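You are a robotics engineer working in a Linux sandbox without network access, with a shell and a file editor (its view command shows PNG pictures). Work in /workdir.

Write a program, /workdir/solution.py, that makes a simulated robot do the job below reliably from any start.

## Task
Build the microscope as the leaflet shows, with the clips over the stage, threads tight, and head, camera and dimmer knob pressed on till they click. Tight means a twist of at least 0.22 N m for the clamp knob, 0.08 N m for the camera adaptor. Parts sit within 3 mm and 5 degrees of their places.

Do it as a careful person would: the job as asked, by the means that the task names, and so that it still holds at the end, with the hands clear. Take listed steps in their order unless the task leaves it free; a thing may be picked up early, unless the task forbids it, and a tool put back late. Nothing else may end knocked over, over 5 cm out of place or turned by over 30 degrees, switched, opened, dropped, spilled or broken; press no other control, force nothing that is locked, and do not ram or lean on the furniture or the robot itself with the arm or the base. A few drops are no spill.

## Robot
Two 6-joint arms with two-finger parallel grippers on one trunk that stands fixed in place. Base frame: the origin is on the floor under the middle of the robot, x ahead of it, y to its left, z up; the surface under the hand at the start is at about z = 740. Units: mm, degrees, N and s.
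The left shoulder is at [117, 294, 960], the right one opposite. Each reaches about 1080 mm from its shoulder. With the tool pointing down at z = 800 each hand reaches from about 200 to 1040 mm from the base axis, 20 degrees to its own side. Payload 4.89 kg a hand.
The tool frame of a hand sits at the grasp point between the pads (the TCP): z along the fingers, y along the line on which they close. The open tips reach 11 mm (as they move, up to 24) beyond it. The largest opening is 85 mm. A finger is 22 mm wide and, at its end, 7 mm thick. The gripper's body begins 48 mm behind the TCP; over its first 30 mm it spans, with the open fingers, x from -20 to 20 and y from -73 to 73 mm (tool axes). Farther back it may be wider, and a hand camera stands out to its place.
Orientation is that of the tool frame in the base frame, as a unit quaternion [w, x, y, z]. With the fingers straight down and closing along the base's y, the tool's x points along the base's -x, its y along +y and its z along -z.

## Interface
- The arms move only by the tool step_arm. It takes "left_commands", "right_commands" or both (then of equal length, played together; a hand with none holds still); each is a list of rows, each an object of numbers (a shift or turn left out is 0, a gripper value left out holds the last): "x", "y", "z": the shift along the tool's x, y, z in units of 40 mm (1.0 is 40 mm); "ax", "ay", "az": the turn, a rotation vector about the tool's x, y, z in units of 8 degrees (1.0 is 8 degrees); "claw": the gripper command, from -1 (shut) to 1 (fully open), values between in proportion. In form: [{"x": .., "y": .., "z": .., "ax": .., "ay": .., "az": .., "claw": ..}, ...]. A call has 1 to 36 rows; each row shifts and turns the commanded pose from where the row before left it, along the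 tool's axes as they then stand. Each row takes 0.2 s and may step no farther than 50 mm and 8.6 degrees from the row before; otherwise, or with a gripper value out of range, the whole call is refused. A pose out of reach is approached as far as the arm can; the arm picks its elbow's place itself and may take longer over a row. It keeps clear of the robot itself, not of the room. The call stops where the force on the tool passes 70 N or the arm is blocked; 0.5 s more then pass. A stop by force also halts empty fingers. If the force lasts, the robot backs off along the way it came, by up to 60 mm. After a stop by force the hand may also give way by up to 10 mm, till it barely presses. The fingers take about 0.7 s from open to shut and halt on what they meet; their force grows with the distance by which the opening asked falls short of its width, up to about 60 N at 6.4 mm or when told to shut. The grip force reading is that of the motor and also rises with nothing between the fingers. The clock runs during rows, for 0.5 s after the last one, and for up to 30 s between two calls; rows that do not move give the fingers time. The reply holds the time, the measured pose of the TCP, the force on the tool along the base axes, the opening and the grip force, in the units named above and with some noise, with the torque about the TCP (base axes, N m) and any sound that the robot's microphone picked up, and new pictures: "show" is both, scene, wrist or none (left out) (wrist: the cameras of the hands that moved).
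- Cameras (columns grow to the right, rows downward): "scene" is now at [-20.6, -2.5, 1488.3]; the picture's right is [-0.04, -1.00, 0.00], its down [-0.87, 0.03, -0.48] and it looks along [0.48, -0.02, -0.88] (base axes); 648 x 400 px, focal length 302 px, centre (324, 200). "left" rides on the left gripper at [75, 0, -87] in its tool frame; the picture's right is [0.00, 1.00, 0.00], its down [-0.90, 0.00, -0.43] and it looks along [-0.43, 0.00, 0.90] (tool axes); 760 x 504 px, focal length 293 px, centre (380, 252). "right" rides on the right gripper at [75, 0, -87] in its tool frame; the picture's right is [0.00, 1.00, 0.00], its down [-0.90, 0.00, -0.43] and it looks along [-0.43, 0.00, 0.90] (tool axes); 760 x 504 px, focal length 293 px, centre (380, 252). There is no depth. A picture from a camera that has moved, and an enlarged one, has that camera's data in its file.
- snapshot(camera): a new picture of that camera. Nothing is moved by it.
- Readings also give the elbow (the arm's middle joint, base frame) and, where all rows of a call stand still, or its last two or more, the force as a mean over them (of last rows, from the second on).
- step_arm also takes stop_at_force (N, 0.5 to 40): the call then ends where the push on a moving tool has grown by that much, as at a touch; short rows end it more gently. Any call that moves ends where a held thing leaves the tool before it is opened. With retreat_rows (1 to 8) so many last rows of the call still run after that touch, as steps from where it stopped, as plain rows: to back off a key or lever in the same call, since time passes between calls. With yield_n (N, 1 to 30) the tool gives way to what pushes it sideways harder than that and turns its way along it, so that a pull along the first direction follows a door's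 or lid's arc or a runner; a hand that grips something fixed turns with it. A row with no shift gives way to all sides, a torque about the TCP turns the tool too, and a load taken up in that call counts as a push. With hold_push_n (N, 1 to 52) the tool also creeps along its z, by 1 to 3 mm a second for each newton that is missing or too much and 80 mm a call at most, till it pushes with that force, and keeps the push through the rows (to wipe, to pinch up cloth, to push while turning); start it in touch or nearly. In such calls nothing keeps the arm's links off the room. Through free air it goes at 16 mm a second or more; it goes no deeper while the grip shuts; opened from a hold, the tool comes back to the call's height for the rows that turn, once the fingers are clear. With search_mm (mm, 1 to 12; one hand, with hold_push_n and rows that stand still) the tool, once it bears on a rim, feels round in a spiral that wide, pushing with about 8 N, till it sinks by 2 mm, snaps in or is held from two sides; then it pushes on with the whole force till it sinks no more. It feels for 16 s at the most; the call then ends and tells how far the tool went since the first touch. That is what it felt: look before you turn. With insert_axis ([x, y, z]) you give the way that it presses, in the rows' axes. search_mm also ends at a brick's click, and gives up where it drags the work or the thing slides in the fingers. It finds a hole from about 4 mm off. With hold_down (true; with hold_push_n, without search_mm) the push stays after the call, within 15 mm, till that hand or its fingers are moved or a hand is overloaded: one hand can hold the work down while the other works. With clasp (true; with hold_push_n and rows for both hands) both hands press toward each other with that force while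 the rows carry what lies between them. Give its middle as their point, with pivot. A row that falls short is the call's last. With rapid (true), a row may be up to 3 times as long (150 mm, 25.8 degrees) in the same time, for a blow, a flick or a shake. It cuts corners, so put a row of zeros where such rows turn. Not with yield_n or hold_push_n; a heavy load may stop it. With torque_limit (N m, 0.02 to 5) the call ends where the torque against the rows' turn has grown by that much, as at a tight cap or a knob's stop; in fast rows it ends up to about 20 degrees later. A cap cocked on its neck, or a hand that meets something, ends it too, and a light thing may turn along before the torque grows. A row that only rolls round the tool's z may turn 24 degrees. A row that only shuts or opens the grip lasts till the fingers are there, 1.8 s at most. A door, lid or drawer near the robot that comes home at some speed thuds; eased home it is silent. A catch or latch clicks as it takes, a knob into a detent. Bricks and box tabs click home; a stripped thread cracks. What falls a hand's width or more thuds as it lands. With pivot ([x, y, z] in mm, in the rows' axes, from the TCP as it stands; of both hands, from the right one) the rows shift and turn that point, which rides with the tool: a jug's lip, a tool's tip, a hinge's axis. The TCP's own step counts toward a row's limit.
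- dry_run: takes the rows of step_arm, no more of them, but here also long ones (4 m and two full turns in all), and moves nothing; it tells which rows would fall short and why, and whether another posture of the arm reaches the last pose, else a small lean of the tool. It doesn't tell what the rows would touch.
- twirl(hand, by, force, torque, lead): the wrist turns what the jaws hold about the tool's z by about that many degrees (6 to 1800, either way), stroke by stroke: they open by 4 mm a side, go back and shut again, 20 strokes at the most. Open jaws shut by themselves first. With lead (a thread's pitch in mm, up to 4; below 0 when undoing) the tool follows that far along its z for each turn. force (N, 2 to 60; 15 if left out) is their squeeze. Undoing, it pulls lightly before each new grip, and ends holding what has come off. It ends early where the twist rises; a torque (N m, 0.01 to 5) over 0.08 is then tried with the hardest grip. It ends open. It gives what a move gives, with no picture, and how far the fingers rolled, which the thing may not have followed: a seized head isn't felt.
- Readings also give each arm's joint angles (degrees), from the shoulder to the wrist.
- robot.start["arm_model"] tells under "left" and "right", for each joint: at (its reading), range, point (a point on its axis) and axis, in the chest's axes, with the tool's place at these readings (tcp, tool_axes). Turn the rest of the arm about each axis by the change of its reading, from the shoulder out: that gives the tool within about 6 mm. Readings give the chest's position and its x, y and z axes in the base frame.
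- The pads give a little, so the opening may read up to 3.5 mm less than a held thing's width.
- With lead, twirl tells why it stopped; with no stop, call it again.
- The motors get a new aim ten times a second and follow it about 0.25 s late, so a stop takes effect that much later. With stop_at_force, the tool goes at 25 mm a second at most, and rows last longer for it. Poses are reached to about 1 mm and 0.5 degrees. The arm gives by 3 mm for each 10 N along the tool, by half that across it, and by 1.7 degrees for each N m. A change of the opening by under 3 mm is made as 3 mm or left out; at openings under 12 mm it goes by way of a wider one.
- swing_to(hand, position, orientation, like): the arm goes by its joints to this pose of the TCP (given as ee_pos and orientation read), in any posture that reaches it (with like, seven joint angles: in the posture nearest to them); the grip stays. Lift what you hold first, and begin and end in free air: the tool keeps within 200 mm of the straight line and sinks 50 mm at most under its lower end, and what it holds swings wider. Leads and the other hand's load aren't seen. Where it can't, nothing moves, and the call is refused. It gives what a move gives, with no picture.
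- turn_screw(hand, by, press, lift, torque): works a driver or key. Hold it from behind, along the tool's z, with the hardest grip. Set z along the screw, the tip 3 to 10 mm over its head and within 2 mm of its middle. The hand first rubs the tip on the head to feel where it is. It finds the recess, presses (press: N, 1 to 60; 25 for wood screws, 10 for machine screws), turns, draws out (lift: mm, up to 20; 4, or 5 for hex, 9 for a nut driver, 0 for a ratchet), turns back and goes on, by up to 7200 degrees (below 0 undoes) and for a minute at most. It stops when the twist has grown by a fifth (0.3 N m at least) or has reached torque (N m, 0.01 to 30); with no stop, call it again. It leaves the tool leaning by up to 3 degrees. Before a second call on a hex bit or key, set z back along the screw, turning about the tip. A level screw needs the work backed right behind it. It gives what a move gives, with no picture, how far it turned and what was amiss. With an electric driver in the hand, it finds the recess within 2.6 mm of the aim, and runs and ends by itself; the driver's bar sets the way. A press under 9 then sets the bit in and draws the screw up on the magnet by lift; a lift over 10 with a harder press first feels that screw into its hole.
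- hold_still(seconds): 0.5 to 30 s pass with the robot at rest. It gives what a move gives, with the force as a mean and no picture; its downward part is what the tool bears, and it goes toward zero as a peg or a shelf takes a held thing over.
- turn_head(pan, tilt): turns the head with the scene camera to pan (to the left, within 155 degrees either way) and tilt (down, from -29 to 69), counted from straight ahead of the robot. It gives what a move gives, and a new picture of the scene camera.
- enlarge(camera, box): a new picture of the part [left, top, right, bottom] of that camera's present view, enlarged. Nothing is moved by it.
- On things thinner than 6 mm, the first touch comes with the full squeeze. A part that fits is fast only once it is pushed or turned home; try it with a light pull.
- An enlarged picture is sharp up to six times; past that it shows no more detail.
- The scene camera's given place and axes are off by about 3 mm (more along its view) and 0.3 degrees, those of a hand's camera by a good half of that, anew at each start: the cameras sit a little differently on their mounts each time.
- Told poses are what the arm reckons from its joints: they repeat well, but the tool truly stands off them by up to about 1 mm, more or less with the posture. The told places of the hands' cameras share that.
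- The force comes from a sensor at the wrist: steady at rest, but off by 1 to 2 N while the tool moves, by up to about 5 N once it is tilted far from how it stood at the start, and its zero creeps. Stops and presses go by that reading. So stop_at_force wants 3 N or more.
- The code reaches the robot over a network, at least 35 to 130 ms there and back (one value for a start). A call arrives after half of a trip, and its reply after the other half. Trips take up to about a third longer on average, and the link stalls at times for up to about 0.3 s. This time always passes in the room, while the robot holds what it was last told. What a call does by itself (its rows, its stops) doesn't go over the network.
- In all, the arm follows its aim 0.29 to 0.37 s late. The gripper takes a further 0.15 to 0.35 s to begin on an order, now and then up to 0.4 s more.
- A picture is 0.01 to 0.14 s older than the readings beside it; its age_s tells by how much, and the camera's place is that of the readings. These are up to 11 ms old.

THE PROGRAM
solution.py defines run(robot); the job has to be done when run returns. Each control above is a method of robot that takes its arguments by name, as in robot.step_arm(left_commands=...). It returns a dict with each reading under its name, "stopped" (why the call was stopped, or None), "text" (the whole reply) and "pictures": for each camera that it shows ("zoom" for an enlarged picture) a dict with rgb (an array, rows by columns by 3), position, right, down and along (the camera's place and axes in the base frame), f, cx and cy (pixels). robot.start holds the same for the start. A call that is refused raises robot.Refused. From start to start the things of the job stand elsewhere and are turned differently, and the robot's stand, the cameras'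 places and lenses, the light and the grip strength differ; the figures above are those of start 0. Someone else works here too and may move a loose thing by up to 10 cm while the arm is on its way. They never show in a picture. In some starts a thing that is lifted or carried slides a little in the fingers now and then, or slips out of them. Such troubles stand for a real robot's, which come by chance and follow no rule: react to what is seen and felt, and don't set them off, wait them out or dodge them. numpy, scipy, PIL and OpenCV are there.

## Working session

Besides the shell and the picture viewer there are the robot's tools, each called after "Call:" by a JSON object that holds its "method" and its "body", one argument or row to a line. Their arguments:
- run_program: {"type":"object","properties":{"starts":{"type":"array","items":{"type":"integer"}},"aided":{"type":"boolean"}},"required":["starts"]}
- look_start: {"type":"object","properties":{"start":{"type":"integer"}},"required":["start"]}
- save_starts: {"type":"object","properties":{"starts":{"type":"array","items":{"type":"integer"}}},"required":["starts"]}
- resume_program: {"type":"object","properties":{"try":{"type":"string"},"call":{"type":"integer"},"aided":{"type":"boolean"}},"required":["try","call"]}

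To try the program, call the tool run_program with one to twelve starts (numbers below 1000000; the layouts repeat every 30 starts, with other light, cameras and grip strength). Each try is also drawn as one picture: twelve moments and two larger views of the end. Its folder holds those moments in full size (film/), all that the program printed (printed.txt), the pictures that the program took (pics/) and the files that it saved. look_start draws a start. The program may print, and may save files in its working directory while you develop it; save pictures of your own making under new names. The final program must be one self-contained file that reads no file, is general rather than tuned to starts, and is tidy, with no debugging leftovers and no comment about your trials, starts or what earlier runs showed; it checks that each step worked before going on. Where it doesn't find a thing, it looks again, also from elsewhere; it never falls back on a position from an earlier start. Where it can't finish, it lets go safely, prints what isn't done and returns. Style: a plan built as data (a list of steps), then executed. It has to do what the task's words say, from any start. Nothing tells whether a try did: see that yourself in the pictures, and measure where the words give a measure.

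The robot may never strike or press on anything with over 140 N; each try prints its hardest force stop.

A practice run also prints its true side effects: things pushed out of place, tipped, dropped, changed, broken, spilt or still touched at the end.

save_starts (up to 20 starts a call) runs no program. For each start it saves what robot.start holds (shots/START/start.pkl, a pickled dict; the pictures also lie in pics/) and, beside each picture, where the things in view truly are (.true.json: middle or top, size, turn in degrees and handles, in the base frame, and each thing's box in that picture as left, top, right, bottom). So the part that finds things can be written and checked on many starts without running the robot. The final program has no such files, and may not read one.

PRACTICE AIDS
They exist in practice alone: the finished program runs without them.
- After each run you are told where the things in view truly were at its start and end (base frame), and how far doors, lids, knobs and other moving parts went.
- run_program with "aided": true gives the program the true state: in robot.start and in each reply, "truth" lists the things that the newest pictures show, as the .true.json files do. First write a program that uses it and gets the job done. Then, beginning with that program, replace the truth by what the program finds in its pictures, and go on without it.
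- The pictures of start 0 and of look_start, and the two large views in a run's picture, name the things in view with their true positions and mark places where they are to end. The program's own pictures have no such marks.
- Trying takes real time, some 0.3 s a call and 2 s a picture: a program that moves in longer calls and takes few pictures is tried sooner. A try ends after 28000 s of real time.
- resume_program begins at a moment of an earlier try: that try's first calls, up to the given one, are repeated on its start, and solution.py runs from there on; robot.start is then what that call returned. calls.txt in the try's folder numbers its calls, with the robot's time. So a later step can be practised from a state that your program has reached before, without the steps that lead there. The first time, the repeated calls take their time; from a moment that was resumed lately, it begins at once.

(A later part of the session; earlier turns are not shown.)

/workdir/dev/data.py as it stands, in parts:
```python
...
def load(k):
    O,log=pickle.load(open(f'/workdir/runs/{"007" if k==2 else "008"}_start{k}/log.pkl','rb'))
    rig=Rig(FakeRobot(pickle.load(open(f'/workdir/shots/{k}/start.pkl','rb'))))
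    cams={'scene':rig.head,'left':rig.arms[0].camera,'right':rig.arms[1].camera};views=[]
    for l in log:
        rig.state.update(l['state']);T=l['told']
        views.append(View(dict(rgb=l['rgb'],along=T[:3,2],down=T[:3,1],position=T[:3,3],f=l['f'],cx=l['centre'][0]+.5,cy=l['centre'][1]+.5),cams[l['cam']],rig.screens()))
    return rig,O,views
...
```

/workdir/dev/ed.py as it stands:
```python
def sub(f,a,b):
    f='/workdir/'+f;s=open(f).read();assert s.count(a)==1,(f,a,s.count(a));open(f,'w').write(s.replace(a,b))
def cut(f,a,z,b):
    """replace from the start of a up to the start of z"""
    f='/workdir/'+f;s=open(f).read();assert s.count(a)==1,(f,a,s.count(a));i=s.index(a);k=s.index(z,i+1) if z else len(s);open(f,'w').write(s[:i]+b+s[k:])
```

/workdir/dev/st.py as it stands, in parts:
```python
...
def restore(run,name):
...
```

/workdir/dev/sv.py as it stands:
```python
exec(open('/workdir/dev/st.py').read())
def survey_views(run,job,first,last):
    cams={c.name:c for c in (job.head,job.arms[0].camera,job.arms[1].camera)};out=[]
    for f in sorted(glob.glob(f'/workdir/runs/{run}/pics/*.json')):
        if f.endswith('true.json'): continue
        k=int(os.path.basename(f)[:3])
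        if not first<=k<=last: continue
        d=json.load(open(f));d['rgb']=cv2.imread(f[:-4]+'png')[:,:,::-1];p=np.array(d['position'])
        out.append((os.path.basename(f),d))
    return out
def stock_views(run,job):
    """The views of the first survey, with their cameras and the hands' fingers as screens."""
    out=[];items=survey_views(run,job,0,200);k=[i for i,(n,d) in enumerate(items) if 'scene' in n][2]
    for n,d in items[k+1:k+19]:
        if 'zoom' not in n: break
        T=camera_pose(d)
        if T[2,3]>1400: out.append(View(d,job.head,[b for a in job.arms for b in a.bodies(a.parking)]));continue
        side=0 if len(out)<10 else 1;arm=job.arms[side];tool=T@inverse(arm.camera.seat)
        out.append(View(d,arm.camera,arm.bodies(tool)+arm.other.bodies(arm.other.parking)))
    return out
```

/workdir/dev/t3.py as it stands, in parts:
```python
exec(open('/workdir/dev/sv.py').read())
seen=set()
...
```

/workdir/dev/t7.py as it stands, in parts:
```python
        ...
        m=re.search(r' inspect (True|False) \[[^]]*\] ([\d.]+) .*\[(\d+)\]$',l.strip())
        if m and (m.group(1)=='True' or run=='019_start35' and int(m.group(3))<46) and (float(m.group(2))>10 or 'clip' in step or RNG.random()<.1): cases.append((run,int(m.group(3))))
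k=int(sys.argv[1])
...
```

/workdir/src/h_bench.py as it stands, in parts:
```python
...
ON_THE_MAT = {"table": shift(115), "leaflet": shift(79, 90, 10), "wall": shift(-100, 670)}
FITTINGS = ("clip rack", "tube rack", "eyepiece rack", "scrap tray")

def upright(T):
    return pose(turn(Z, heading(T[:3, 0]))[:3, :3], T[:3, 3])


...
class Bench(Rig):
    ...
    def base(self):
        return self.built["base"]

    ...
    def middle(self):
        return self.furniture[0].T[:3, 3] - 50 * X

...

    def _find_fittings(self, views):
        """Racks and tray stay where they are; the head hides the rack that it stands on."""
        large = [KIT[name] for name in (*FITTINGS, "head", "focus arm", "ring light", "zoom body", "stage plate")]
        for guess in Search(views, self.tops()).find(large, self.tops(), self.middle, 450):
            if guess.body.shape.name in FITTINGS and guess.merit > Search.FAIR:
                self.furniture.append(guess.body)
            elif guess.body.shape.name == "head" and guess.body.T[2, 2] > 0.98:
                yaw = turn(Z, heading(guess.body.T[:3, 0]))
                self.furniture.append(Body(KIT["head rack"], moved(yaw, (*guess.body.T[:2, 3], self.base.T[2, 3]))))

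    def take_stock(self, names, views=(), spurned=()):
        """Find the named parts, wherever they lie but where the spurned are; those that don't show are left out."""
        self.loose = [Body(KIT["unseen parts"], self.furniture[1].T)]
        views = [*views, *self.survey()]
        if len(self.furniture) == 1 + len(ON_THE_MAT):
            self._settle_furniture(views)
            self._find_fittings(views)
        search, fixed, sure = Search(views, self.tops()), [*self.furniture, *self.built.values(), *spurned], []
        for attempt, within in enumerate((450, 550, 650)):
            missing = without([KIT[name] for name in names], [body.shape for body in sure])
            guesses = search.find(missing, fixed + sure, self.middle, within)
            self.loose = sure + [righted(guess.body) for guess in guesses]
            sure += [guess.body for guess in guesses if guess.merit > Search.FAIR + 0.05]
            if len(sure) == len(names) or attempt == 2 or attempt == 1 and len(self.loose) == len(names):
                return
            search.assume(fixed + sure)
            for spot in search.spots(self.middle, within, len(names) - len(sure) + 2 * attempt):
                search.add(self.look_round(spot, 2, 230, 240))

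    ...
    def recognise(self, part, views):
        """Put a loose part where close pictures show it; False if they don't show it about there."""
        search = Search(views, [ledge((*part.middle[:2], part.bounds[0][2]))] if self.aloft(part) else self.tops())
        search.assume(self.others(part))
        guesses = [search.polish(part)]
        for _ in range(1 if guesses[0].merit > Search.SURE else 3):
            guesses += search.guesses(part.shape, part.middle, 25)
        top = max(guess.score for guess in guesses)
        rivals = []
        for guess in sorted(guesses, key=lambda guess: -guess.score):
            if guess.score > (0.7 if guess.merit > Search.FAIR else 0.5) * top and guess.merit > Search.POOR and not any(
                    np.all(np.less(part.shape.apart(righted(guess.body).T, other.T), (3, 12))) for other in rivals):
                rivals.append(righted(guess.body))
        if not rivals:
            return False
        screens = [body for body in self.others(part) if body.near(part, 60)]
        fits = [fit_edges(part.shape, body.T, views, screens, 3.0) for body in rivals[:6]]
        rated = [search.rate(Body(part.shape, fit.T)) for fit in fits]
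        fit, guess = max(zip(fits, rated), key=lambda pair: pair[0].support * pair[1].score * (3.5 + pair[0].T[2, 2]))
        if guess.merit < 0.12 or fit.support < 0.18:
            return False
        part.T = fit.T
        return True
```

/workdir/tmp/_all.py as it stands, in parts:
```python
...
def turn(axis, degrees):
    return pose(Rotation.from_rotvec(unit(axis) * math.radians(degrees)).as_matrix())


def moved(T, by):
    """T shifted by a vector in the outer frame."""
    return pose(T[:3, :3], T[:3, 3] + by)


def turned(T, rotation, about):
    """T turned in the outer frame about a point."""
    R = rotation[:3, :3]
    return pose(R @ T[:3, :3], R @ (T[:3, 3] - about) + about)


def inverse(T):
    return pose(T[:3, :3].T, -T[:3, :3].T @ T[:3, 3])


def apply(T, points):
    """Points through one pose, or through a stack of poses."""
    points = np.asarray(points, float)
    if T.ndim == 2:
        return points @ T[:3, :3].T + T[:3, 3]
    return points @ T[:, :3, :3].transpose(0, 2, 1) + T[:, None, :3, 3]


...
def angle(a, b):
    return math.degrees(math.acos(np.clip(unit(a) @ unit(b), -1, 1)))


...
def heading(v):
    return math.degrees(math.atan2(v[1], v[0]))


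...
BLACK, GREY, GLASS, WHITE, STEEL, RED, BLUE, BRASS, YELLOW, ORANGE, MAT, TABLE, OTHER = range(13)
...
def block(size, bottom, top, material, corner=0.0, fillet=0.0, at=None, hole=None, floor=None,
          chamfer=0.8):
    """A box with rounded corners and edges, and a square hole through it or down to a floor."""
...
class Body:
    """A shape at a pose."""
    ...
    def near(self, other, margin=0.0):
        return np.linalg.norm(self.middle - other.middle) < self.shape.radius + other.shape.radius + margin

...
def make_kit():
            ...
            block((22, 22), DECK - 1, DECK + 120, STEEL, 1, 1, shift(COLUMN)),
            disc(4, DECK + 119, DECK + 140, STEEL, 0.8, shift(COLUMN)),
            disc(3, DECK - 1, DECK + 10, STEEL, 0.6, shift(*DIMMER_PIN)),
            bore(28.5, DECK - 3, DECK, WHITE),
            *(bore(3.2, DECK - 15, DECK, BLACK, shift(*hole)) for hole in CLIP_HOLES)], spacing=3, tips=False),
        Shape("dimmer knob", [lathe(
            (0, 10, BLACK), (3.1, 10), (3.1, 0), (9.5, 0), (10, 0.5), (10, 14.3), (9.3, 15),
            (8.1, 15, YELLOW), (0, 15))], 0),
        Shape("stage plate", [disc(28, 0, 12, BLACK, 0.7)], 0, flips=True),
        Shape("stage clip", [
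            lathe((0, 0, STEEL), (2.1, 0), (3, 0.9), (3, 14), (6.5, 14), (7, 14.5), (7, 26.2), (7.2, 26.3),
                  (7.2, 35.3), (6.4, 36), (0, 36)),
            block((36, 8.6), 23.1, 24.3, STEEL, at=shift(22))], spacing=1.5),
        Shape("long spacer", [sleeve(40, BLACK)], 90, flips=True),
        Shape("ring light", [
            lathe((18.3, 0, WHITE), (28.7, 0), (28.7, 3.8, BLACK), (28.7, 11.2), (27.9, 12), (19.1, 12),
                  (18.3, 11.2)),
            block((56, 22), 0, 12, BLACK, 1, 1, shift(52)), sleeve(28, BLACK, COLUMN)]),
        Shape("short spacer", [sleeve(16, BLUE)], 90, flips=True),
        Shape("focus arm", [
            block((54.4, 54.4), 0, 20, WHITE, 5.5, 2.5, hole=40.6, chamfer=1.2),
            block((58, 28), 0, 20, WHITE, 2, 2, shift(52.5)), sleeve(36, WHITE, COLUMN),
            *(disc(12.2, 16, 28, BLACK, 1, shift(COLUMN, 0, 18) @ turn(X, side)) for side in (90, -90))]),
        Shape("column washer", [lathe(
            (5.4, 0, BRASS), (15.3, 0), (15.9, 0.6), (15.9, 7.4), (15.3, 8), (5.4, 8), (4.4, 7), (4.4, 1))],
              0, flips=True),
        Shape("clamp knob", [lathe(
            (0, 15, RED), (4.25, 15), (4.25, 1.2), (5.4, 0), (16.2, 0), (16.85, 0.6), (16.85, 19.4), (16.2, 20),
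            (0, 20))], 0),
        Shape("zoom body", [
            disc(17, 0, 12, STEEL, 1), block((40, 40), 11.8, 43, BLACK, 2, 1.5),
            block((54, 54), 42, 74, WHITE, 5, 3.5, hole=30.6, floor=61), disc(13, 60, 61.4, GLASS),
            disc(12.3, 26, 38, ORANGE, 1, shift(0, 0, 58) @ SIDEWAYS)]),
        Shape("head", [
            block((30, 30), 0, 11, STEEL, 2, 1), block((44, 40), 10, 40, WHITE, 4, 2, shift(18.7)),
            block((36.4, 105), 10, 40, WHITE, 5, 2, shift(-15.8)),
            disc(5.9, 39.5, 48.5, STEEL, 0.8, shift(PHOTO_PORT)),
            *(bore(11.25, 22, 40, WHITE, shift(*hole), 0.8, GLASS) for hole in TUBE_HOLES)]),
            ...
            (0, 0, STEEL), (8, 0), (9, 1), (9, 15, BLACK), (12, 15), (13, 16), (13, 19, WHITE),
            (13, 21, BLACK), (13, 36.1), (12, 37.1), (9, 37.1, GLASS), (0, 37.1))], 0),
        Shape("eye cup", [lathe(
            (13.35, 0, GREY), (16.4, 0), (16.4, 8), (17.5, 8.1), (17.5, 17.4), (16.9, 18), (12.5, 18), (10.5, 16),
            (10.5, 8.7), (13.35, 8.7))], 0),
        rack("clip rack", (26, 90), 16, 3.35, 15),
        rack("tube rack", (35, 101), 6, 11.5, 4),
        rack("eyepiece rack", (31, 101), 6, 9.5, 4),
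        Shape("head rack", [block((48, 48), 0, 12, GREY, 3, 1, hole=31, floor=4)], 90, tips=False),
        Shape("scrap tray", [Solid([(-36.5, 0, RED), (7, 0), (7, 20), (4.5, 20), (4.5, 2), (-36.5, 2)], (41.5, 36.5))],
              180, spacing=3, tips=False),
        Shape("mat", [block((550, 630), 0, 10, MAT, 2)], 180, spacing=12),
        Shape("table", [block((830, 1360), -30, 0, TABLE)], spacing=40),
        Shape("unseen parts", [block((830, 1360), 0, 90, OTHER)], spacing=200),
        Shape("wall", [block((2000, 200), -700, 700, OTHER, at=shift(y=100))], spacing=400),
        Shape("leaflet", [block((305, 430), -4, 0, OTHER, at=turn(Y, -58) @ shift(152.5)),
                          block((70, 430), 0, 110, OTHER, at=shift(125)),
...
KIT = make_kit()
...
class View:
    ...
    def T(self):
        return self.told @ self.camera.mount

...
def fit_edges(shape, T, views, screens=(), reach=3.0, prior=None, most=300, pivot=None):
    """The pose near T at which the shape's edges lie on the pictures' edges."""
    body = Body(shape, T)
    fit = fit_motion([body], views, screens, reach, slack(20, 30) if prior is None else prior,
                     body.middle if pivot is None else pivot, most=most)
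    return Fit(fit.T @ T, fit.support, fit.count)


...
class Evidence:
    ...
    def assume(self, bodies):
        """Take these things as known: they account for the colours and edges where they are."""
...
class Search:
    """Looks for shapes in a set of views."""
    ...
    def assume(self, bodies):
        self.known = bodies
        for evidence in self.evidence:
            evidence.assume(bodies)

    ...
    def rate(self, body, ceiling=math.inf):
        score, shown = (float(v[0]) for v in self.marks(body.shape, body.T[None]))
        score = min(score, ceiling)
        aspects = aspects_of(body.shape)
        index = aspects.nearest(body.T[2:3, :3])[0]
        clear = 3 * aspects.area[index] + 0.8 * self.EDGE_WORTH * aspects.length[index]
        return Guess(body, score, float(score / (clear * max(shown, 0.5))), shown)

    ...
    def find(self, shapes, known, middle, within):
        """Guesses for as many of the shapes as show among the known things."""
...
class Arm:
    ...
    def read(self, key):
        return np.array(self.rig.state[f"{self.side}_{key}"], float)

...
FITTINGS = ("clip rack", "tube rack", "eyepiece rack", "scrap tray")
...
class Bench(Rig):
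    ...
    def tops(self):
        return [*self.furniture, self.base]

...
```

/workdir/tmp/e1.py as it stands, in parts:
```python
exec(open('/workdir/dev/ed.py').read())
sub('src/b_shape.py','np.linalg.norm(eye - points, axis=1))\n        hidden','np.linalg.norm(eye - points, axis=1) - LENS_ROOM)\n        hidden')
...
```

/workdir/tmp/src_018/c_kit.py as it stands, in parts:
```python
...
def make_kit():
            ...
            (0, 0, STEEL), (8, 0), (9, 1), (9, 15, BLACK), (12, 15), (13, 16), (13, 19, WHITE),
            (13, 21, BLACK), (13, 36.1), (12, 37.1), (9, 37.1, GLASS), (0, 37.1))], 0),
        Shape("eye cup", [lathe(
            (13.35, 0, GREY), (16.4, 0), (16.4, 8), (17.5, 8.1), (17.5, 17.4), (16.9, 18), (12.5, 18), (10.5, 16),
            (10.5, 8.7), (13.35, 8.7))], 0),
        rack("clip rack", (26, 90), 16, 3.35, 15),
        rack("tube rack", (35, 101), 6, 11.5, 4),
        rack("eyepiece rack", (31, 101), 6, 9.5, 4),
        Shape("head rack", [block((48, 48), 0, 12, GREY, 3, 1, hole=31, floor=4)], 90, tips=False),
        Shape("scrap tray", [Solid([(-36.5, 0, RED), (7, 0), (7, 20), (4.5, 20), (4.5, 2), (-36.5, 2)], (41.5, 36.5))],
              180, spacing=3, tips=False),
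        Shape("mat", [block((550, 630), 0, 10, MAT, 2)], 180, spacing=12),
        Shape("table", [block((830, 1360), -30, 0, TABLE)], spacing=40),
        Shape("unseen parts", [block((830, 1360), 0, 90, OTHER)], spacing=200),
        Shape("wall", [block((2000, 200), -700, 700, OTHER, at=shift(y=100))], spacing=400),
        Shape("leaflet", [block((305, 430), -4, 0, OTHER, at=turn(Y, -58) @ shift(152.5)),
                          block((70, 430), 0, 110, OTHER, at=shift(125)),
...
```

```bash
cd /workdir && cat src/g_motion.py; sed -n 1,70p src/e_view.py
```

```text
# ---------------------------------------------------------------------------
# Moving the arms
# ---------------------------------------------------------------------------

ROW_SHIFT, ROW_TURN, MOST_ROWS = 47.0, 8.2, 36
SAFE_HEIGHT = 860.0     # above any loose part, wherever it has been moved


class Trouble(Exception):
    """Something did not go as planned; the message says what."""


class Dropped(Trouble):
    """The hand has lost what it held."""


class Hindered(Trouble):
    """The fingers have met something that wasn't known to be there."""


class Cramped(Trouble):
    """The fingers have no room round a part."""


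class Missing(Trouble):
    """A part doesn't show anywhere on the bench."""


class Displaced(Trouble):
    """The microscope doesn't show where it stood."""


def pointing(yaw, lean=0.0, position=(0, 0, 0)):
    """A tool pose with the fingers down, leaning toward where its camera looks."""
    return frame(-Z, bearing(yaw + 90), position) @ turn(Y, -lean)


def line(A, B):
    return lambda fractions: between(A, B, fractions)


def row_lengths(poses):
    """The steps between poses, in rows at full speed."""
    shifts = np.linalg.norm(np.diff(poses[:, :3, 3], axis=0), axis=1)
    turns = np.linalg.norm(rotvec(poses[:-1, :3, :3].transpose(0, 2, 1) @ poses[1:, :3, :3]), axis=1)
    return np.maximum(shifts / ROW_SHIFT, turns / ROW_TURN) + 1e-6


def sampled(leg):
    """Fractions along a leg of a way, close enough together to check it."""
    return np.linspace(0, 1, 3 + math.ceil(4 * row_lengths(leg(np.linspace(0, 1, 9))).sum()))


def paced(leg, fractions, room):
    """The poses of a leg's rows: slow near things and at both ends."""
    lengths = row_lengths(leg(fractions))
    gone = np.cumsum(lengths) - lengths / 2
    speed = np.clip(ndimage.minimum_filter1d(room, 7)[1:] / 35, 0.25, 1.0)
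    speed = np.minimum(speed, 0.3 + 0.6 * np.minimum(gone, lengths.sum() - gone))
    time = np.concatenate([[0], np.cumsum(lengths / speed)])
    return list(leg(np.interp(np.linspace(0, time[-1], math.ceil(time[-1]) + 1)[1:], time, fractions)))


def hand_room(poses, opening, bodies, load=None, far=35.0):
    """How far the gripper and its load are from the bodies at each pose."""
    points, radii = hand_skin(round(opening))
    if load is not None:
        points, radii = np.concatenate([points, load.skin]), np.concatenate([radii, np.zeros(len(load.shape.skin))])
    return clearance_at(poses, points, radii, bodies, far)


class Arm:
    def __init__(self, rig, side, chain):
        self.rig, self.side, self.chain = rig, side, chain
        self.sign = 1 if side == "left" else -1
        self.aim = self.tool
        self.parking = pointing(0, 0, (340, 300 * self.sign, 1300))
        self.load = None        # the held part and its pose in the tool's frame
        picture = rig.state["pictures"][side]
        self.camera = Camera(side, picture, inverse(self.tool))

    def read(self, key):
        return np.array(self.rig.state[f"{self.side}_{key}"], float)

    @property
    def tool(self):
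        return pose(Rotation.from_quat(np.roll(self.read("orientation"), -1)).as_matrix(), self.read("ee_pos"))

    @property
    def opening(self):
        return float(np.clip(self.read("opening"), 0, WIDEST))

    @property
    def other(self):
        return next(arm for arm in self.rig.arms if arm is not self)

    @property
    def parked(self):
        return gap(self.aim, self.parking)[0] < 5

    @property
    def held(self):
        return Body(self.load.shape, self.tool @ self.load.T)

    def bodies(self, at=None):
        """Its links and fingers, as they are or with the tool at a pose."""
        if at is not None:
            return self.chain.bodies(self.joints(at[None])[0]) + hand_parts(self.opening, at)
        return self.chain.bodies(self.read("joint angles")[self.chain.moving]) + hand_parts(self.opening, self.tool)

    def joints(self, poses):
        return self.chain.solve(poses)[0]

    def elbow_room(self, poses, bodies, far=35.0, alone=False):
        """How far the arm is from the things, the other arm and itself at each pose; -99 where out of reach."""
        q, reached = self.chain.solve(poses)
        room = np.full(len(poses), -99.0)
        if reached.any():
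            poses, balls = poses[reached], self.chain.balls(q[reached])
            other, moving = self.other.bodies(self.other.parking if alone else None), self.chain.ball_joints > 0
            room[reached] = np.minimum.reduce([
                clearance(balls[:, moving], (self.chain.ball_radii + self.chain.berths)[moving], bodies, far),
                clearance(balls[:, moving], self.chain.ball_radii[moving] + 10, [*other, *self.rig.stand], far),
                clearance(apply(poses, HAND_BALLS[:, :3]), HAND_BALLS[:, 3] + 10, other, far),
                self.chain.self_clearance(balls, poses) - 15])
        return room

    def room(self, poses, opening=None):
        """How far hand, arm and load are from everything else at each pose."""
        room = self.elbow_room(poses, self.rig.bodies)
        some = room > -99
        if some.any():
            room[some] = np.minimum(room[some], hand_room(
                poses[some], self.opening if opening is None else opening, [*self.rig.bodies, *self.rig.stand], self.load))
        return room

    def play(self, poses, opening=None, wait=0, **options):
        """Send the tool through poses, one a row; then wait so many rows."""
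        rows = []
        for T in poses:
            step = inverse(self.aim) @ T
            rows.append(dict(zip(("x", "y", "z", "ax", "ay", "az"),
                                 map(float, [*step[:3, 3] / 40, *rotvec(step) / 8]))))
            self.aim = T
        rows += [{} for _ in range(wait)]
        if opening is not None:
            rows[0]["claw"] = float(np.clip(2 * opening / WIDEST - 1, -1, 1))
        held = self.opening
        for first in range(0, len(rows), MOST_ROWS):
            reply = self.rig.call("step_arm", **{f"{self.side}_commands": rows[first:first + MOST_ROWS]}, **options)
            if reply["stopped"]:
                break
        off, askew = gap(self.tool, self.aim)
        if reply["stopped"] or "hold_push_n" in options or off > 1.5 or askew > 1:
            self.aim = self.tool if askew > 1 else pose(self.aim[:3, :3], self.tool[:3, 3])
        if self.load is not None and opening is None and (
                self.opening < max(held - 2.5, 0.4) or "left the tool" in str(reply["stopped"])):
            raise Dropped(f"the {self.load.shape.name} slipped out of the {self.side} hand")
        return reply

    def slide(self, goal, speed=50.0, **options):
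        """Go straight to a pose at so many mm a second."""
        shifts, turns = gap(self.aim, goal)
        count = max(1, math.ceil(max(shifts / min(0.2 * speed, ROW_SHIFT), turns / min(0.1 * speed, ROW_TURN))))
        return self.play(between(self.aim, goal, np.arange(1, count + 1) / count), **options)

    def ease(self, goal, speed=25.0, **options):
        """Slide on to a pose, making up for what the tool now lags behind its aim."""
        return self.slide(self.aim @ inverse(self.tool) @ goal, speed, **options)

    def grip(self, opening):
        if self.play([], opening, wait=3)["stopped"] and abs(self.opening - opening) > 3.5:
            self.play([], opening, wait=3)
        return self.opening

    def _swing(self, A, B):
        q = self.joints(np.array([A, B]))
        return lambda fractions: self.chain.forward(q[0] + np.asarray(fractions)[:, None] * (q[1] - q[0]))

    def _detours(self, start, goal):
        """Stops to try on the way: none, then ever higher above both ends, then to any side as well."""
        low = self.load is not None or np.linalg.norm(start[:2, 3] - goal[:2, 3]) < 60
        if low or min(start[2, 3], goal[2, 3]) > SAFE_HEIGHT:
            yield start, goal
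        top = max(start[2, 3], goal[2, 3], 0 if low else SAFE_HEIGHT)
        for rise in (0, 25, 60, 110, 170, 240, 320):
            yield tuple(moved(T, (top + rise - T[2, 3]) * Z) for T in (start, goal))
        for _ in range(25):
            A, B = (self._way_out(T) for T in (start, goal))
            via = between(start, goal, [RNG.uniform()])[0]
            yield A, pointing(heading(-via[:3, 0]), 0, (*via[:2, 3] + RNG.normal(0, 100, 2), top + RNG.uniform(0, 200))), B

    def _way_out(self, T):
        """A pose some way off T, up or back and to any side, that has room on the straight way there."""
        ways = RNG.uniform(30, 150) * unit(Z - RNG.integers(3, size=(4, 1)) * T[:3, 2] + RNG.normal(0, 0.8, (4, 3)))
        room = self.room(np.array([moved(T, share * way) for way in ways for share in (0.3, 0.6, 1.0)]))
        return moved(T, ways[room.reshape(4, 3).min(1).argmax()])

    def route(self, goal, opening=None, margins=(18, 9, 3)):
        """The rows' poses of a clear way to goal, or None. Near its ends it may pass as close as they are."""
        ends = np.array([self.aim, goal])
        opening = max(self.opening, opening or 0.0)
        room_at_ends = self.room(ends, opening)
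        if room_at_ends[1] < 0:
            return None
        for margin, stops in ((margin, stops) for margin in margins for stops in self._detours(*ends)):
            legs = [(line(ends[0], stops[0]), 0.05), *((self._swing(*pair), 0.25) for pair in zip(stops, stops[1:])),
                    (line(stops[-1], goal), 0.05)]
            rows = {}
            for k in sorted(range(len(legs)), key=lambda k: -legs[k][1]):
                leg, widening = legs[k]
                fractions = sampled(leg)
                poses = leg(fractions)
                room = self.room(poses, opening)
                away = np.linalg.norm(poses[:, None, :3, 3] - ends[:, :3, 3], axis=2) + 60 * np.linalg.norm(
                    poses[:, None, :3, :3] - ends[:, :3, :3], axis=(2, 3))
                needed = (np.minimum(0.7 * room_at_ends, room_at_ends - 1) + widening * away).min(1)
                if (room < np.minimum(margin, needed)).any():
                    break
                rows[k] = paced(leg, fractions, room) if max(gap(poses[0], poses[-1])) > 0.05 else []
            else:
                return [T for k in sorted(rows) for T in rows[k]] or [goal]
        return None

    def follow(self, rows, opening=None):
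        """Go along a route; False if there is none."""
        if rows is None:
            return False
        reply = self.play(rows, opening)
        if reply["stopped"] or gap(self.tool, rows[-1])[0] > 20:
            raise Trouble(f"the {self.side} hand was held up on its way")
        if gap(self.tool, rows[-1])[0] > 2:
            self.ease(rows[-1])
        return True

    def travel(self, goal, opening=None):
        """Go to a pose by a clear way; the other hand parks if it is in the way."""
        other = self.other
        if self.follow(self.route(goal, opening, (18,)), opening):
            return
        if not other.parked and other.load is None:
            other.follow(other.route(other.parking))
        if not self.follow(self.route(goal, opening), opening):
            raise Trouble(f"there is no clear way for the {self.side} hand")

    def park(self):
        if not self.parked:
            self.travel(self.parking)

    def facing(self, point, yaw, lean, distance, row=0.36):
        """The tool pose at which the camera has the point so far off, and so far down its picture."""
        T = pointing(yaw, lean)
        lens = T @ self.camera.seat
        ray = lens[:3, :3] @ unit([0, (row - 0.5) * self.camera.size[1], self.camera.f])
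        return moved(T, point - distance * ray - lens[:3, 3])

    def faces(self, point):
        """Whether the point lies in its camera's picture."""
        seen = apply(inverse(self.tool @ self.camera.seat), point)
        return bool((self.camera.f * np.abs(seen[:2]) < seen[2] * self.camera.size / 2).all())

    def look(self, point, span):
        return self.rig.picture(self.camera, self.tool, point, span)


class Rig:
    """The robot with its arms and cameras; bodies are the things that it keeps clear of."""
    bodies = ()

    def __init__(self, robot):
        self.robot, self.state, self.sounds = robot, dict(robot.start), ""
        chest = pose(np.array(self.state["chest axes"]).T, self.state["chest position"])
        self.stand = [Body(STAND, chest)]
        self.arms = [Arm(self, side, Chain(self.state["arm_model"][side], chest)) for side in ("left", "right")]
        self.head = Camera("scene", self.state["pictures"]["scene"], np.eye(4))

    def call(self, control, **arguments):
        try:
            reply = getattr(self.robot, control)(**arguments)
        except self.robot.Refused as refusal:
            raise Trouble(f"the robot refused: {refusal}") from refusal
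        self.state.update(reply)
        self.sounds += str(reply.get("heard") or "")
        return reply

    def face(self, point):
        """Turn the head to a point, and give the picture."""
        way = point - self.head.seat[:3, 3]
        picture = self.call("turn_head", pan=heading(way), tilt=min(angle(way, Z) - 90, 68.0))["pictures"]["scene"]
        self.head.seat = camera_pose(picture)
        return View(picture, self.head, self.screens())

    def screens(self):
        return [body for arm in self.arms for body in arm.bodies()]

    def picture(self, camera, carrier, point, span):
        """An enlarged picture, span mm high, round a point."""
        seen = apply(inverse(carrier @ camera.seat), point)
        size = camera.size
        half = size * np.clip(camera.f * span / max(seen[2], 1) / size[1], 1 / 6, 1) / 2
        middle = np.clip(size / 2 + camera.f * seen[:2] / max(seen[2], 1), half, size - half)
        box = [float(v) for v in (*(middle - half), *(middle + half))]
        return View(self.call("enlarge", camera=camera.name, box=box)["pictures"]["zoom"], camera, self.screens())

# ---------------------------------------------------------------------------
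# Pictures, and fitting a shape's edges to them
# ---------------------------------------------------------------------------

RNG = np.random.default_rng(0)


def camera_pose(picture):
    return frame(picture["along"], picture["down"], picture["position"])


class Camera:
    """A camera's told seat on what carries it, and how it is found to sit off that (mount)."""

    def __init__(self, name, picture, to_carrier):
        self.name, self.f = name, picture["f"]
        self.size = np.array(picture["rgb"].shape[1::-1])
        self.seat = to_carrier @ camera_pose(picture)
        self.mount = np.eye(4)
        self.tint = None        # the mat's colour as this camera shows it


class View:
    """One picture, with the things that were in front of it (the robot's own hand)."""

    def __init__(self, picture, camera, screens=()):
        self.rgb = np.ascontiguousarray(picture["rgb"][..., :3])
        self.camera, self.screens = camera, list(screens)
        self.told = camera_pose(picture)
        self.f = picture["f"]
        self.centre = np.array([picture["cx"], picture["cy"]]) - 0.5
        self.size = np.array(self.rgb.shape[1::-1])

    @property
    def T(self):
        return self.told @ self.camera.mount

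    @property
    def eye(self):
        return self.T[:3, 3]

    def project(self, points):
        """Pixels and depths of points."""
        c = apply(inverse(self.T), points)
        depth = np.maximum(c[..., 2], 1.0)
        return c[..., :2] * (self.f / depth[..., None]) + self.centre, depth

    def inside(self, pixels, margin=0.0):
        return ((pixels >= margin) & (pixels <= self.size - 1 - margin)).all(-1)

    @cached_property
    def tones(self):
        """The picture with its dark tones stretched, so that their edges count too."""
        curve = np.log(np.arange(256, dtype=np.float32) + 25)
        return cv2.GaussianBlur(curve[self.rgb], (0, 0), 0.8)


class Trace:
    """The edges that a picture shows near those expected of a body."""
    KEPT = 6

    def __init__(self, body, view, screens, reach, most, wanted=True):
        shape, eye = body.shape, view.eye
        wanted = wanted & view.inside(view.project(apply(body.T, shape.edges))[0], 3)
        chosen = shape.outline(apply(inverse(body.T), eye), most, RNG, wanted)
        points = apply(body.T, shape.edges[chosen])
        pixels, depth = view.project(points)
        keep = np.ones(len(chosen), bool)
        lifted = points + 0.4 * unit(eye - points) + 0.2 * unit(shape.before + shape.after)[chosen] @ body.T[:3, :3].T
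```

```bash
cd /workdir && cp -r src tmp/src_019 && cat > dev/t8.py <<'E'
exec(open('/workdir/dev/sv.py').read())
runs=['019_start18','016_start11','017_start15','019_start31','019_start35','019_start42','019_start44','017_start16','017_start17','016_start8','016_start9','018_start33','015_start2','015_start4','015_start6','017_start10']
for run in runs[int(sys.argv[1])::2]:
    job=restore(run,'s00');job.furniture=job.furniture[:4];job.loose=[]
    views=stock_views(run,job);t=time.time()
    large=[KIT[n] for n in (*FITTINGS,"head rack","head","focus arm","ring light","zoom body","stage plate","long spacer")]
    G=Search(views,job.tops()).find(large,job.tops(),job.middle,450);M=inverse(job.furniture[0].T)
    print(run,len(views),f'{time.time()-t:.0f}s',[(g.body.shape.name[:6],*apply(M,g.body.T[:3,3]).round().astype(int).tolist(),round(heading(g.body.T[:3,0])),round(g.merit,2)) for g in G if g.body.shape.name in('head','head rack','long spacer')],[round(g.merit,2) for g in G if g.body.shape.name in FITTINGS],flush=True)
E
export OMP_NUM_THREADS=1; python dev/t8.py 0 > tmp/o0.txt 2>&1 & python dev/t8.py 1 > tmp/o1.txt 2>&1; wait; cat tmp/o0.txt tmp/o1.txt
```

```text
019_start18 18 16s [('head', 119, -259, 11, 79, 0.73), ('head r', 11, -165, 13, 0, 0.53), ('long s', -173, -176, 10, 177, 1.04)] [0.76, 0.71, 0.72, 0.75]
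017_start15 18 8s [('head', -218, -157, 12, -86, 0.77), ('head r', 9, -166, 13, 90, 0.56), ('long s', -264, 37, 10, -74, 0.98)] [0.76, 0.68, 0.74, 0.76]
019_start35 18 14s [('head', 34, -165, 14, 0, 0.74), ('long s', -132, 199, 10, -102, 1.04)] [0.75, 0.72, 0.83, 0.57]
019_start44 18 15s [('head', 10, -165, 15, 0, 0.72), ('long s', -273, -3, 11, -73, 0.9)] [0.67, 0.69, 0.75, 0.75]
017_start17 18 17s [('head', 11, -165, 15, 0, 0.73), ('long s', -135, -111, 10, -161, 1.03)] [0.76, 0.69, 0.73, 0.76]
016_start9 18 14s [('head', 9, -165, 15, 0, 0.73), ('long s', -63, -145, 11, -39, 1.14)] [0.76, 0.73, 0.75, 0.79]
015_start2 18 14s [('head', 9, -166, 14, 0, 0.76), ('long s', -136, 125, 10, -90, 1.05)] [0.75, 0.68, 0.76, 0.8]
015_start6 18 14s [('head', 9, -166, 15, 0, 0.74), ('long s', -176, 267, 11, -91, 1.03)] [0.76, 0.66, 0.75, 0.79]
016_start11 18 16s [('head', 98, -209, 12, -17, 0.75), ('long s', -88, -147, 10, 14, 1.13), ('head r', 10, -166, 12, 88, 0.5)] [0.77, 0.72, 0.74, 0.82]
019_start31 18 13s [('head', 10, -166, 14, 0, 0.69), ('long s', -135, 126, 10, 89, 1.17)] [0.63, 0.61, 0.68, 0.8]
019_start42 18 13s [('head', 9, -163, 13, 1, 0.73), ('long s', -170, 296, 11, -47, 1.05)] [0.76, 0.74, 0.75, 0.77]
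017_start16 18 14s [('head', 9, -165, 14, 0, 0.71), ('long s', 44, 153, 26, -34, 0.51)] [0.68, 0.72, 0.73, 0.76]
016_start8 18 18s [('head', 9, -165, 14, 0, 0.75), ('long s', -163, 243, 10, 65, 1.05)] [0.79, 0.72, 0.76, 0.74]
018_start33 18 14s [('head', 9, -167, 13, -1, 0.7), ('long s', -256, 56, 11, 62, 1.08)] [0.78, 0.7, 0.76, 0.76]
015_start4 18 16s [('head', 10, -166, 14, 0, 0.74), ('long s', -189, 154, 10, 16, 1.05)] [0.66, 0.71, 0.78, 0.6]
017_start10 18 15s [('head', 11, -165, 14, 0, 0.7), ('long s', -136, 125, 11, -90, 1.09)] [0.68, 0.69, 0.73, 0.82]
```

```bash
cd /workdir && python - <<'E'
exec(open('dev/ed.py').read())
sub('src/h_bench.py','FITTINGS = ("clip rack", "tube rack", "eyepiece rack", "scrap tray")','FITTINGS = ("clip rack", "tube rack", "eyepiece rack", "head rack", "scrap tray")\nLARGE = ("head", "focus arm", "ring light", "zoom body", "stage plate", "long spacer")')
cut('src/h_bench.py','    def _find_fittings(self, views):','    def take_stock(','''    def _find_fittings(self, views):
        """Racks and tray stay where they are; the head's rack doesn't show while the head stands on it."""
        shapes, search = [KIT[name] for name in FITTINGS + LARGE], Search(views, self.tops())
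        found = {guess.body.shape.name: guess.body for guess in search.find(shapes, self.tops(), self.middle, 450)
                 if guess.merit > Search.FAIR + 0.1}
        if "head" in found and "head rack" not in found:
            head = upright(found["head"].T)
            found["head rack"] = Body(KIT["head rack"], moved(head, (self.base.T[2, 3] - head[2, 3]) * Z))
        self.furniture += [found[name] for name in FITTINGS if name in found]

''')
sub('src/c_kit.py','block((48, 48), 0, 12, GREY, 3, 1, hole=31, floor=4)','block((48, 48), 0, 14, GREY, 3, 1, hole=31, floor=3)')
E
sed -n 70,214p src/e_view.py; grep -n "balance" src/*.py; grep -n "inspect" runs/019_start35/log.txt | sed -n 1,40p | cut -c1-170
```

```text
        lifted = points + 0.4 * unit(eye - points) + 0.2 * unit(shape.before + shape.after)[chosen] @ body.T[:3, :3].T
        for screen in [*view.screens, *screens]:
            keep[keep] = ~screen.hides(lifted[keep], eye)
        self.view, self.local = view, shape.edges[chosen[keep]]
        self.count = len(self.local)
        if not self.count:
            return
        pixels, self.scale = pixels[keep], depth[keep] / view.f
        ahead = view.project(apply(body.T, self.local + 0.05 * unit(shape.ways[chosen[keep]])))[0]
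        along = unit(ahead - pixels)
        self.across = along[:, ::-1] * (1, -1)
        self.start = (pixels * self.across).sum(1)
        self._find(view.tones, pixels, along, int(np.clip(reach / self.scale.mean(), 3, 60)))

    def _find(self, tones, pixels, along, reach):
        steps = np.arange(-reach - 2, reach + 3)
        line = pixels[:, None] + steps[:, None] * self.across[:, None]
        width = np.clip(0.35 / self.scale.mean(), 1.0, 2.5)
        rows = [cv2.remap(tones, (line + k * width * along[:, None]).astype(np.float32), None,
                          cv2.INTER_LINEAR, borderMode=cv2.BORDER_REPLICATE) for k in (-1, 0, 1)]
        mean = sum(rows) / 3
        slope = np.linalg.norm(mean[:, 2:] - mean[:, :-2], axis=2) / 2
        aslant = np.linalg.norm(rows[2] - rows[0], axis=2)[:, 2:-2] / (2 * width)
        left, middle, right = slope[:, :-2], slope[:, 1:-1], slope[:, 2:]
        noise = 0.008 + 1.5 * np.percentile(slope, 30)
        strength = np.maximum(middle - 1.5 * aslant, 0) * ((middle > left) & (middle >= right))
        strength = strength ** 2 / (strength ** 2 + (2 * noise) ** 2) * (0.7 + 0.3 * np.tanh(8 * strength))
        offset = steps[2:-2] + 0.5 * (left - right) / np.minimum(left + right - 2 * middle, -1e-6)
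        best = np.argsort(-strength, axis=1)[:, :self.KEPT]
        self.strength = np.take_along_axis(strength, best, 1)
        self.offset = np.take_along_axis(np.clip(offset, -reach - 1, reach + 1), best, 1)

    def match(self, T, blur):
        """For each sample: the way to its edge (mm), the belief in it, its place and its normal."""
        points = apply(T, self.local)
        pixels = self.view.project(points)[0]
        gone = (pixels * self.across).sum(1) - self.start
        misses = (self.offset - gone[:, None]) * self.scale[:, None]
        blur = np.maximum(blur, 0.9 * self.scale)[:, None]
        belief = self.strength * np.exp(-0.5 * (misses / blur) ** 2)
        total = belief.sum(1)
        R = self.view.T[:3, :3]
        slant = ((pixels - self.view.centre) * self.across).sum(1) / self.view.f
        normal = np.column_stack([self.across, -slant]) @ R.T
        return (belief * misses).sum(1) / (total + 1e-9), np.minimum(total, 1.0), points, normal


def support_for(body, views, screens, wanted):
    """The share of the body's wanted edges that the pictures show."""
    traces = [Trace(body, view, screens, 1.0, 120, wanted) for view in views]
    beliefs = [trace.match(body.T, 0.3)[1] for trace in traces if trace.count > 5]
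    return float(np.concatenate(beliefs).mean()) if beliefs else 0.0


def twist(step, about):
    """The small motion (shift, turn in radians) about a point."""
    return moved(turned(np.eye(4), Rotation.from_rotvec(step[3:]).as_matrix(), about), step[:3])


def slack(shifts, turns, axes=None):
    """How firmly a pose is known beforehand: mm and degrees along the given axes."""
    sigma = np.concatenate([np.broadcast_to(shifts, 3), np.radians(np.broadcast_to(turns, 3))])
    R = np.kron(np.eye(2), np.eye(3) if axes is None else axes[:3, :3])
    return R @ np.diag(sigma ** -2.0) @ R.T


@dataclass
class Fit:
    T: np.ndarray
    support: float          # the share of the expected edges that the pictures show
    count: int


def fit_motion(bodies, views, screens, reach, prior, pivot, within=math.inf, most=300):
    """The common motion that lays the bodies' edges (those so near to the pivot) on the pictures' edges."""
    motion = np.eye(4)
    wanted = [np.linalg.norm(apply(body.T, body.shape.edges) - pivot, axis=1) < within for body in bodies]
    sights = [(k, view) for k, body in enumerate(bodies) for view in views
              if wanted[k].any() and view.inside(view.project(body.skin)[0]).any()]
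    shares = np.array([body.shape.radius * edges.mean() ** 0.5 for body, edges in zip(bodies, wanted)])
    shares = (most * shares / max(shares.max(), 1e-6)).astype(int) + 6
    for stage in np.geomspace(reach / 2, 0.1, 21).reshape(3, -1):
        placed = [Body(body.shape, motion @ body.T) for body in bodies]
        traces = [(k, Trace(placed[k], view, [*screens, *placed[:k], *placed[k + 1:]], 2 * stage[0] + 0.3,
                            shares[k], wanted[k])) for k, view in sights]
        traces = [(k, trace) for k, trace in traces if trace.count > 5]
        if not traces:
            return Fit(motion, 0.0, 0)
        for blur in np.repeat(stage, 2):
            about = apply(motion, pivot)
            miss, belief, points, normal = (np.concatenate(column) for column in zip(
                *(trace.match(motion @ bodies[k].T, blur) for k, trace in traces)))
            J = np.column_stack([normal, np.cross(points - about, normal)])
            weight = belief / (belief + 0.15) / (12 * (blur ** 2 + 0.04))
            off = np.concatenate([about - pivot, np.radians(rotvec(motion))])
            step = np.linalg.solve((J.T * weight) @ J + prior, J.T @ (weight * miss) - prior @ off)
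            motion = twist(step, about) @ motion
    belief = np.concatenate([trace.match(motion @ bodies[k].T, 0.2)[1] for k, trace in traces])
    return Fit(motion, float(belief.mean()), len(belief))


def fit_edges(shape, T, views, screens=(), reach=3.0, prior=None, most=300, pivot=None):
    """The pose near T at which the shape's edges lie on the pictures' edges."""
    body = Body(shape, T)
    fit = fit_motion([body], views, screens, reach, slack(20, 30) if prior is None else prior,
                     body.middle if pivot is None else pivot, most=most)
    return Fit(fit.T @ T, fit.support, fit.count)


def fit_mounts(bodies, views, screens, reach=4.0, fixed=()):
    """Fit the bodies' poses and the cameras' mounts together to pictures from many sides."""
    bodies = [*bodies, *fixed]
    cameras = list({view.camera.name: view.camera for view in views}.values())
    size = 6 * (len(cameras) + len(bodies))
    support = 0.0
    for stage in np.geomspace(reach / 2, 0.12, 24).reshape(4, -1):
        traces = [(k, Trace(body, view, [b for b in [*bodies, *screens] if b is not body], 2 * stage[0] + 0.3, 400))
                  for k, body in enumerate(bodies) for view in views]
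        traces = [(k, trace) for k, trace in traces if trace.count > 10]
        for blur in np.repeat(stage, 2):
            H, g, beliefs = np.eye(size) * 1e-3, np.zeros(size), []
            for c, camera in enumerate(cameras):
                firm = slack(*((3.0, 0.3) if camera.name == "scene" else (1.8, 0.18)))
                off = np.concatenate([camera.mount[:3, 3], np.radians(rotvec(camera.mount))])
                H[6 * c:6 * c + 6, 6 * c:6 * c + 6] += firm
                g[6 * c:6 * c + 6] -= firm @ off
            for k, trace in traces:
                view, body = trace.view, bodies[k]
                miss, belief, points, normal = trace.match(body.T, blur)
                c, b, R = 6 * cameras.index(view.camera), 6 * (len(cameras) + k), view.T[:3, :3]
                J = np.zeros((len(miss), size))
                J[:, c:c + 6] = -np.column_stack([normal @ R, np.cross(points - view.eye, normal) @ R])
                J[:, b:b + 6] = np.column_stack([normal, np.cross(points - body.middle, normal)]) * (body not in fixed)
                weight = belief / (belief + 0.15) / (40 * (blur ** 2 + 0.04))
                H += (J.T * weight) @ J
                g += J.T @ (weight * miss)
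                beliefs.append(belief)
            steps = np.linalg.solve(H, g).reshape(-1, 6)
            for camera, step in zip(cameras, steps):
                camera.mount = camera.mount @ twist(step, np.zeros(3))
            for body, step in zip(bodies, steps[len(cameras):]):
                body.T = twist(step, body.middle) @ body.T
            support = float(np.concatenate(beliefs).mean()) if beliefs else 0.0
    return support

src/b_shape.py:203:    def balance(self):
src/b_shape.py:211:        rng, corners = np.random.default_rng(0), (self.corners - self.balance).astype(np.float32)
src/b_shape.py:221:        sole = self.corners[self.corners[:, 2] < self.low[2] + 0.3, :2] - self.balance[:2]
3: 177s inspect True [ 466.4 -359.6  749.5] 91.90 ERR [ 1.4 -1.6 -0.5] tilt 92 90 [1]
7: 221s inspect True [347.7  35.1 757.7] 0.70 ERR [0.7 0.1 0.7] tilt 1 0 [3]
25: 270s inspect True [334.8 -53.1 755.6] 0.70 ERR [ 1.8 -1.1 -0.4] tilt 1 0 [7]
41: 317s inspect True [541.4 119.3 755.6] 92.70 ERR [-5.5  1.2  0.5] tilt 93 90 [11]
45: 353s inspect True [348.3  33.7 754. ] 92.20 ERR [-0.   2.5 -1.2] tilt 92 90 [13]
76: 455s inspect False [309.1 138.7 744.1] 67.90 ERR [-11.1   2.7  -3.3] tilt 68 127 [21]
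77: 467s inspect False [309.1 138.7 744.1] 67.90 ERR [-11.1   2.7  -3.3] tilt 68 127 [22]
78: 494s inspect False [310.8 139.2 744.5] 62.70 ERR [-7.9  1.7 -1.8] tilt 63 127 [23]
79: 504s inspect True [309.  139.3 742.3] 54.30 ERR [-10.6   1.6  -2.9] tilt 54 127 [24]
140: 661s inspect False [514.3 -64.7 760. ] 0.40 ERR [ -6.6   2.  -29.9] tilt 0 180 yaw -147.30 [42]
141: 669s inspect False [514.3 -64.7 760. ] 0.40 ERR [ -6.6   2.  -29.9] tilt 0 180 yaw -147.30 [43]
142: 696s inspect False [522.8 -67.2 789.4] 179.40 ERR [ 0.7 -0.9 -0.8] tilt 179 180 [44]
143: 704s inspect False [522.8 -67.2 789.4] 179.40 ERR [ 0.7 -0.9 -0.8] tilt 179 180 [45]
146: 829s inspect True [ 326.3 -326.8  745.5] 81.50 ERR [-196.  -260.5  -44.1] tilt 81 180 [47]
148: 865s inspect False [ 326.3 -326.8  745.5] 81.50 ERR [-196.  -260.5  -44.1] tilt 81 180 [48]
149: 876s inspect False [ 326.3 -326.8  745.5] 81.50 ERR [-196.  -260.5  -44.1] tilt 81 180 [49]
150: 902s inspect False [ 309.9 -211.5  763.3] 133.80 ERR [-209.9 -145.8  -29.3] tilt 134 180 [50]
151: 912s inspect False [ 309.9 -211.5  763.3] 133.80 ERR [-209.9 -145.8  -29.3] tilt 134 180 [51]
154: 1040s inspect False [ 326.6 -327.9  749.9] 92.00 ERR [-195.5 -261.4  -41.2] tilt 92 180 [53]
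155: 1048s inspect False [ 326.6 -327.9  749.9] 92.00 ERR [-195.5 -261.4  -41.2] tilt 92 180 [54]
156: 1076s inspect False [ 306.4 -195.2  756.1] 39.80 ERR [-215.6 -126.3  -35.8] tilt 40 180 [55]
157: 1089s inspect False [ 306.4 -195.2  756.1] 39.80 ERR [-215.6 -126.3  -35.8] tilt 40 180 [56]
160: 1218s inspect False [ 576.3 -162.6  762.1] 25.10 ERR [ 56.2 -94.7 -28.9] tilt 25 180 yaw -5.40 [58]
161: 1225s inspect False [ 576.3 -162.6  762.1] 25.10 ERR [ 56.2 -94.7 -28.9] tilt 25 180 yaw -5.40 [59]
163: 1353s inspect False [563.9 187.5 755.3] 71.50 ERR [ 52.1 177.4 -18. ] tilt 71 0 [60]
164: 1360s inspect False [563.9 187.5 755.3] 71.50 ERR [ 52.1 177.4 -18. ] tilt 71 0 [61]
167: 1476s inspect False [ 578.2 -217.1  759.7] 11.10 ERR [  55.9 -151.4  -28.3] tilt 11 180 yaw 6.10 [62]
168: 1489s inspect False [ 578.2 -217.1  759.7] 11.10 ERR [  55.9 -151.4  -28.3] tilt 11 180 yaw 6.10 [63]
169: 1517s inspect False [ 598.7 -224.6  761. ] 95.30 ERR [  77.9 -159.1  -28.3] tilt 95 180 [64]
170: 1532s inspect True [ 621.8 -203.6  766.7] 70.80 ERR [ 101.  -138.6  -21. ] tilt 71 180 [65]
172: 1567s inspect True [ 610.  -191.4  778.9] 0.10 [66]
177: 1596s inspect True [ 617.  -200.8  764.5] 87.70 ERR [  96.3 -136.2  -23.9] tilt 88 180 [68]
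179: 1632s inspect True [ 629.6 -186.6  772.3] 62.10 ERR [ 109.1 -124.3  -18.2] tilt 62 180 [69]
181: 1666s inspect True [ 609.8 -190.9  779.1] 0.40 [70]
186: 1691s inspect True [ 627.4 -165.8  759.3] 106.10 ERR [107.9 -99.8 -30.8] tilt 106 180 [72]
188: 1727s inspect False [ 627.4 -165.8  759.3] 106.10 ERR [107.9 -99.8 -30.8] tilt 106 180 [73]
189: 1738s inspect False [ 627.4 -165.8  759.3] 106.10 ERR [107.9 -99.8 -30.8] tilt 106 180 [74]
190: 1762s inspect False [ 438.7 -238.1  766.6] 134.00 ERR [ -81.9 -172.   -25.5] tilt 134 180 [75]
191: 1778s inspect False [ 438.7 -238.1  766.6] 134.00 ERR [ -81.9 -172.   -25.5] tilt 134 180 [76]
194: 1958s inspect False [ 319.5 -328.6  755. ] 170.90 ERR [-201.8 -263.4  -34.1] tilt 171 180 [78]
```

```bash
cd /workdir && cat > dev/t9.py <<'E'
exec(open('/workdir/dev/st.py').read())
import re
cases=[]
for d in sorted(glob.glob('/workdir/runs/01[5-9]_start*')+glob.glob('/workdir/runs/02*_start*')):
    run=os.path.basename(d)
    for l in open(d+'/log.txt'):
        m=re.search(r' inspect (True|False) \[[^]]*\] ([\d.]+) .*\[(\d+)\]$',l.strip())
        if m: cases.append((run,int(m.group(3)),m.group(1)))
k=int(sys.argv[1]);out=[]
for run,n,ok in cases[k::2]:
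    P=pickle.load(open(f'/workdir/runs/{run}/n{n:03d}.pkl','rb'))
    if P['bodies'][0][0]!='stage clip' or 'job' not in P: continue
    job=restore(run,f'n{n:03d}')
    part=job.noted[0];shape=part.shape
    c=[t for t in P['truth'] or [] if t['name']==shape.name and 'centre' in t]
    t=min(c,key=lambda t:np.linalg.norm(part.middle-t['centre'])) if c else {}
    job.loose=[b for b in job.loose if not(b.shape is shape and np.linalg.norm(b.T[:3,3]-part.T[:3,3])<1)]+[part]
    job.noted_fit=None
    if not job.views: continue
    seen=job.recognise(part,job.views)
    others=job.others(part);screens=[b for b in others if b.near(part,60)]
    search=Search(job.views,job.tops());search.assume(others)
    a=fit_edges(shape,part.T,job.views,screens,1.5);g=search.rate(part)
    err=np.linalg.norm((sum(part.bounds)/2-t['centre'])) if t else -1
    print(f"{run[1:3]}_{run[9:]}:{n} {ok[0]}{str(seen)[0]} v{len(job.views)} tilt {angle(part.T[:3,2],Z):.0f}/{t.get('tilt')} e{err:.0f} z{part.middle[2]:.0f} s{a.support:.2f} m{g.merit:.2f}",flush=True)
E
python - <<'E'
exec(open('/workdir/dev/ed.py').read())
cut('src/h_bench.py','''        fits = [fit_edges(part.shape, body.T, views, screens, 3.0) for body in rivals[:6]]''',None,'''        fits = [fit_edges(part.shape, body.T, views, screens, 3.0) for body in rivals[:6]]
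        rated = [search.rate(Body(part.shape, fit.T)) for fit in fits]
        fit, guess = max(zip(fits, rated), key=lambda pair: pair[0].support * pair[1].score * (3.5 + pair[0].T[2, 2]))
        if not part.shape.flips:
            end_for_end = turned(fit.T, turn(fit.T[:3, 0], 180), apply(fit.T, part.shape.balance))
            twin = fit_edges(part.shape, end_for_end, views, screens, 4.0)
            rival = search.rate(Body(part.shape, twin.T))
            if rival.merit > 1.15 * guess.merit and twin.support > 0.75 * fit.support:
                fit, guess = twin, rival
        if fit.support < 0.18 or guess.merit < (0.12 if fit.support < 0.28 else Search.POOR):
            return False
        part.T = fit.T
        return True
''')
E
export OMP_NUM_THREADS=1; time (python dev/t9.py 0 > tmp/o0.txt 2>&1 & python dev/t9.py 1 > tmp/o1.txt 2>&1; wait); cat tmp/o0.txt tmp/o1.txt | sort -V | paste - - - | column -t -s$'\t'
```

```text
real	1m28.646s
user	2m45.168s
sys	0m1.523s
bash: column: command not found
```

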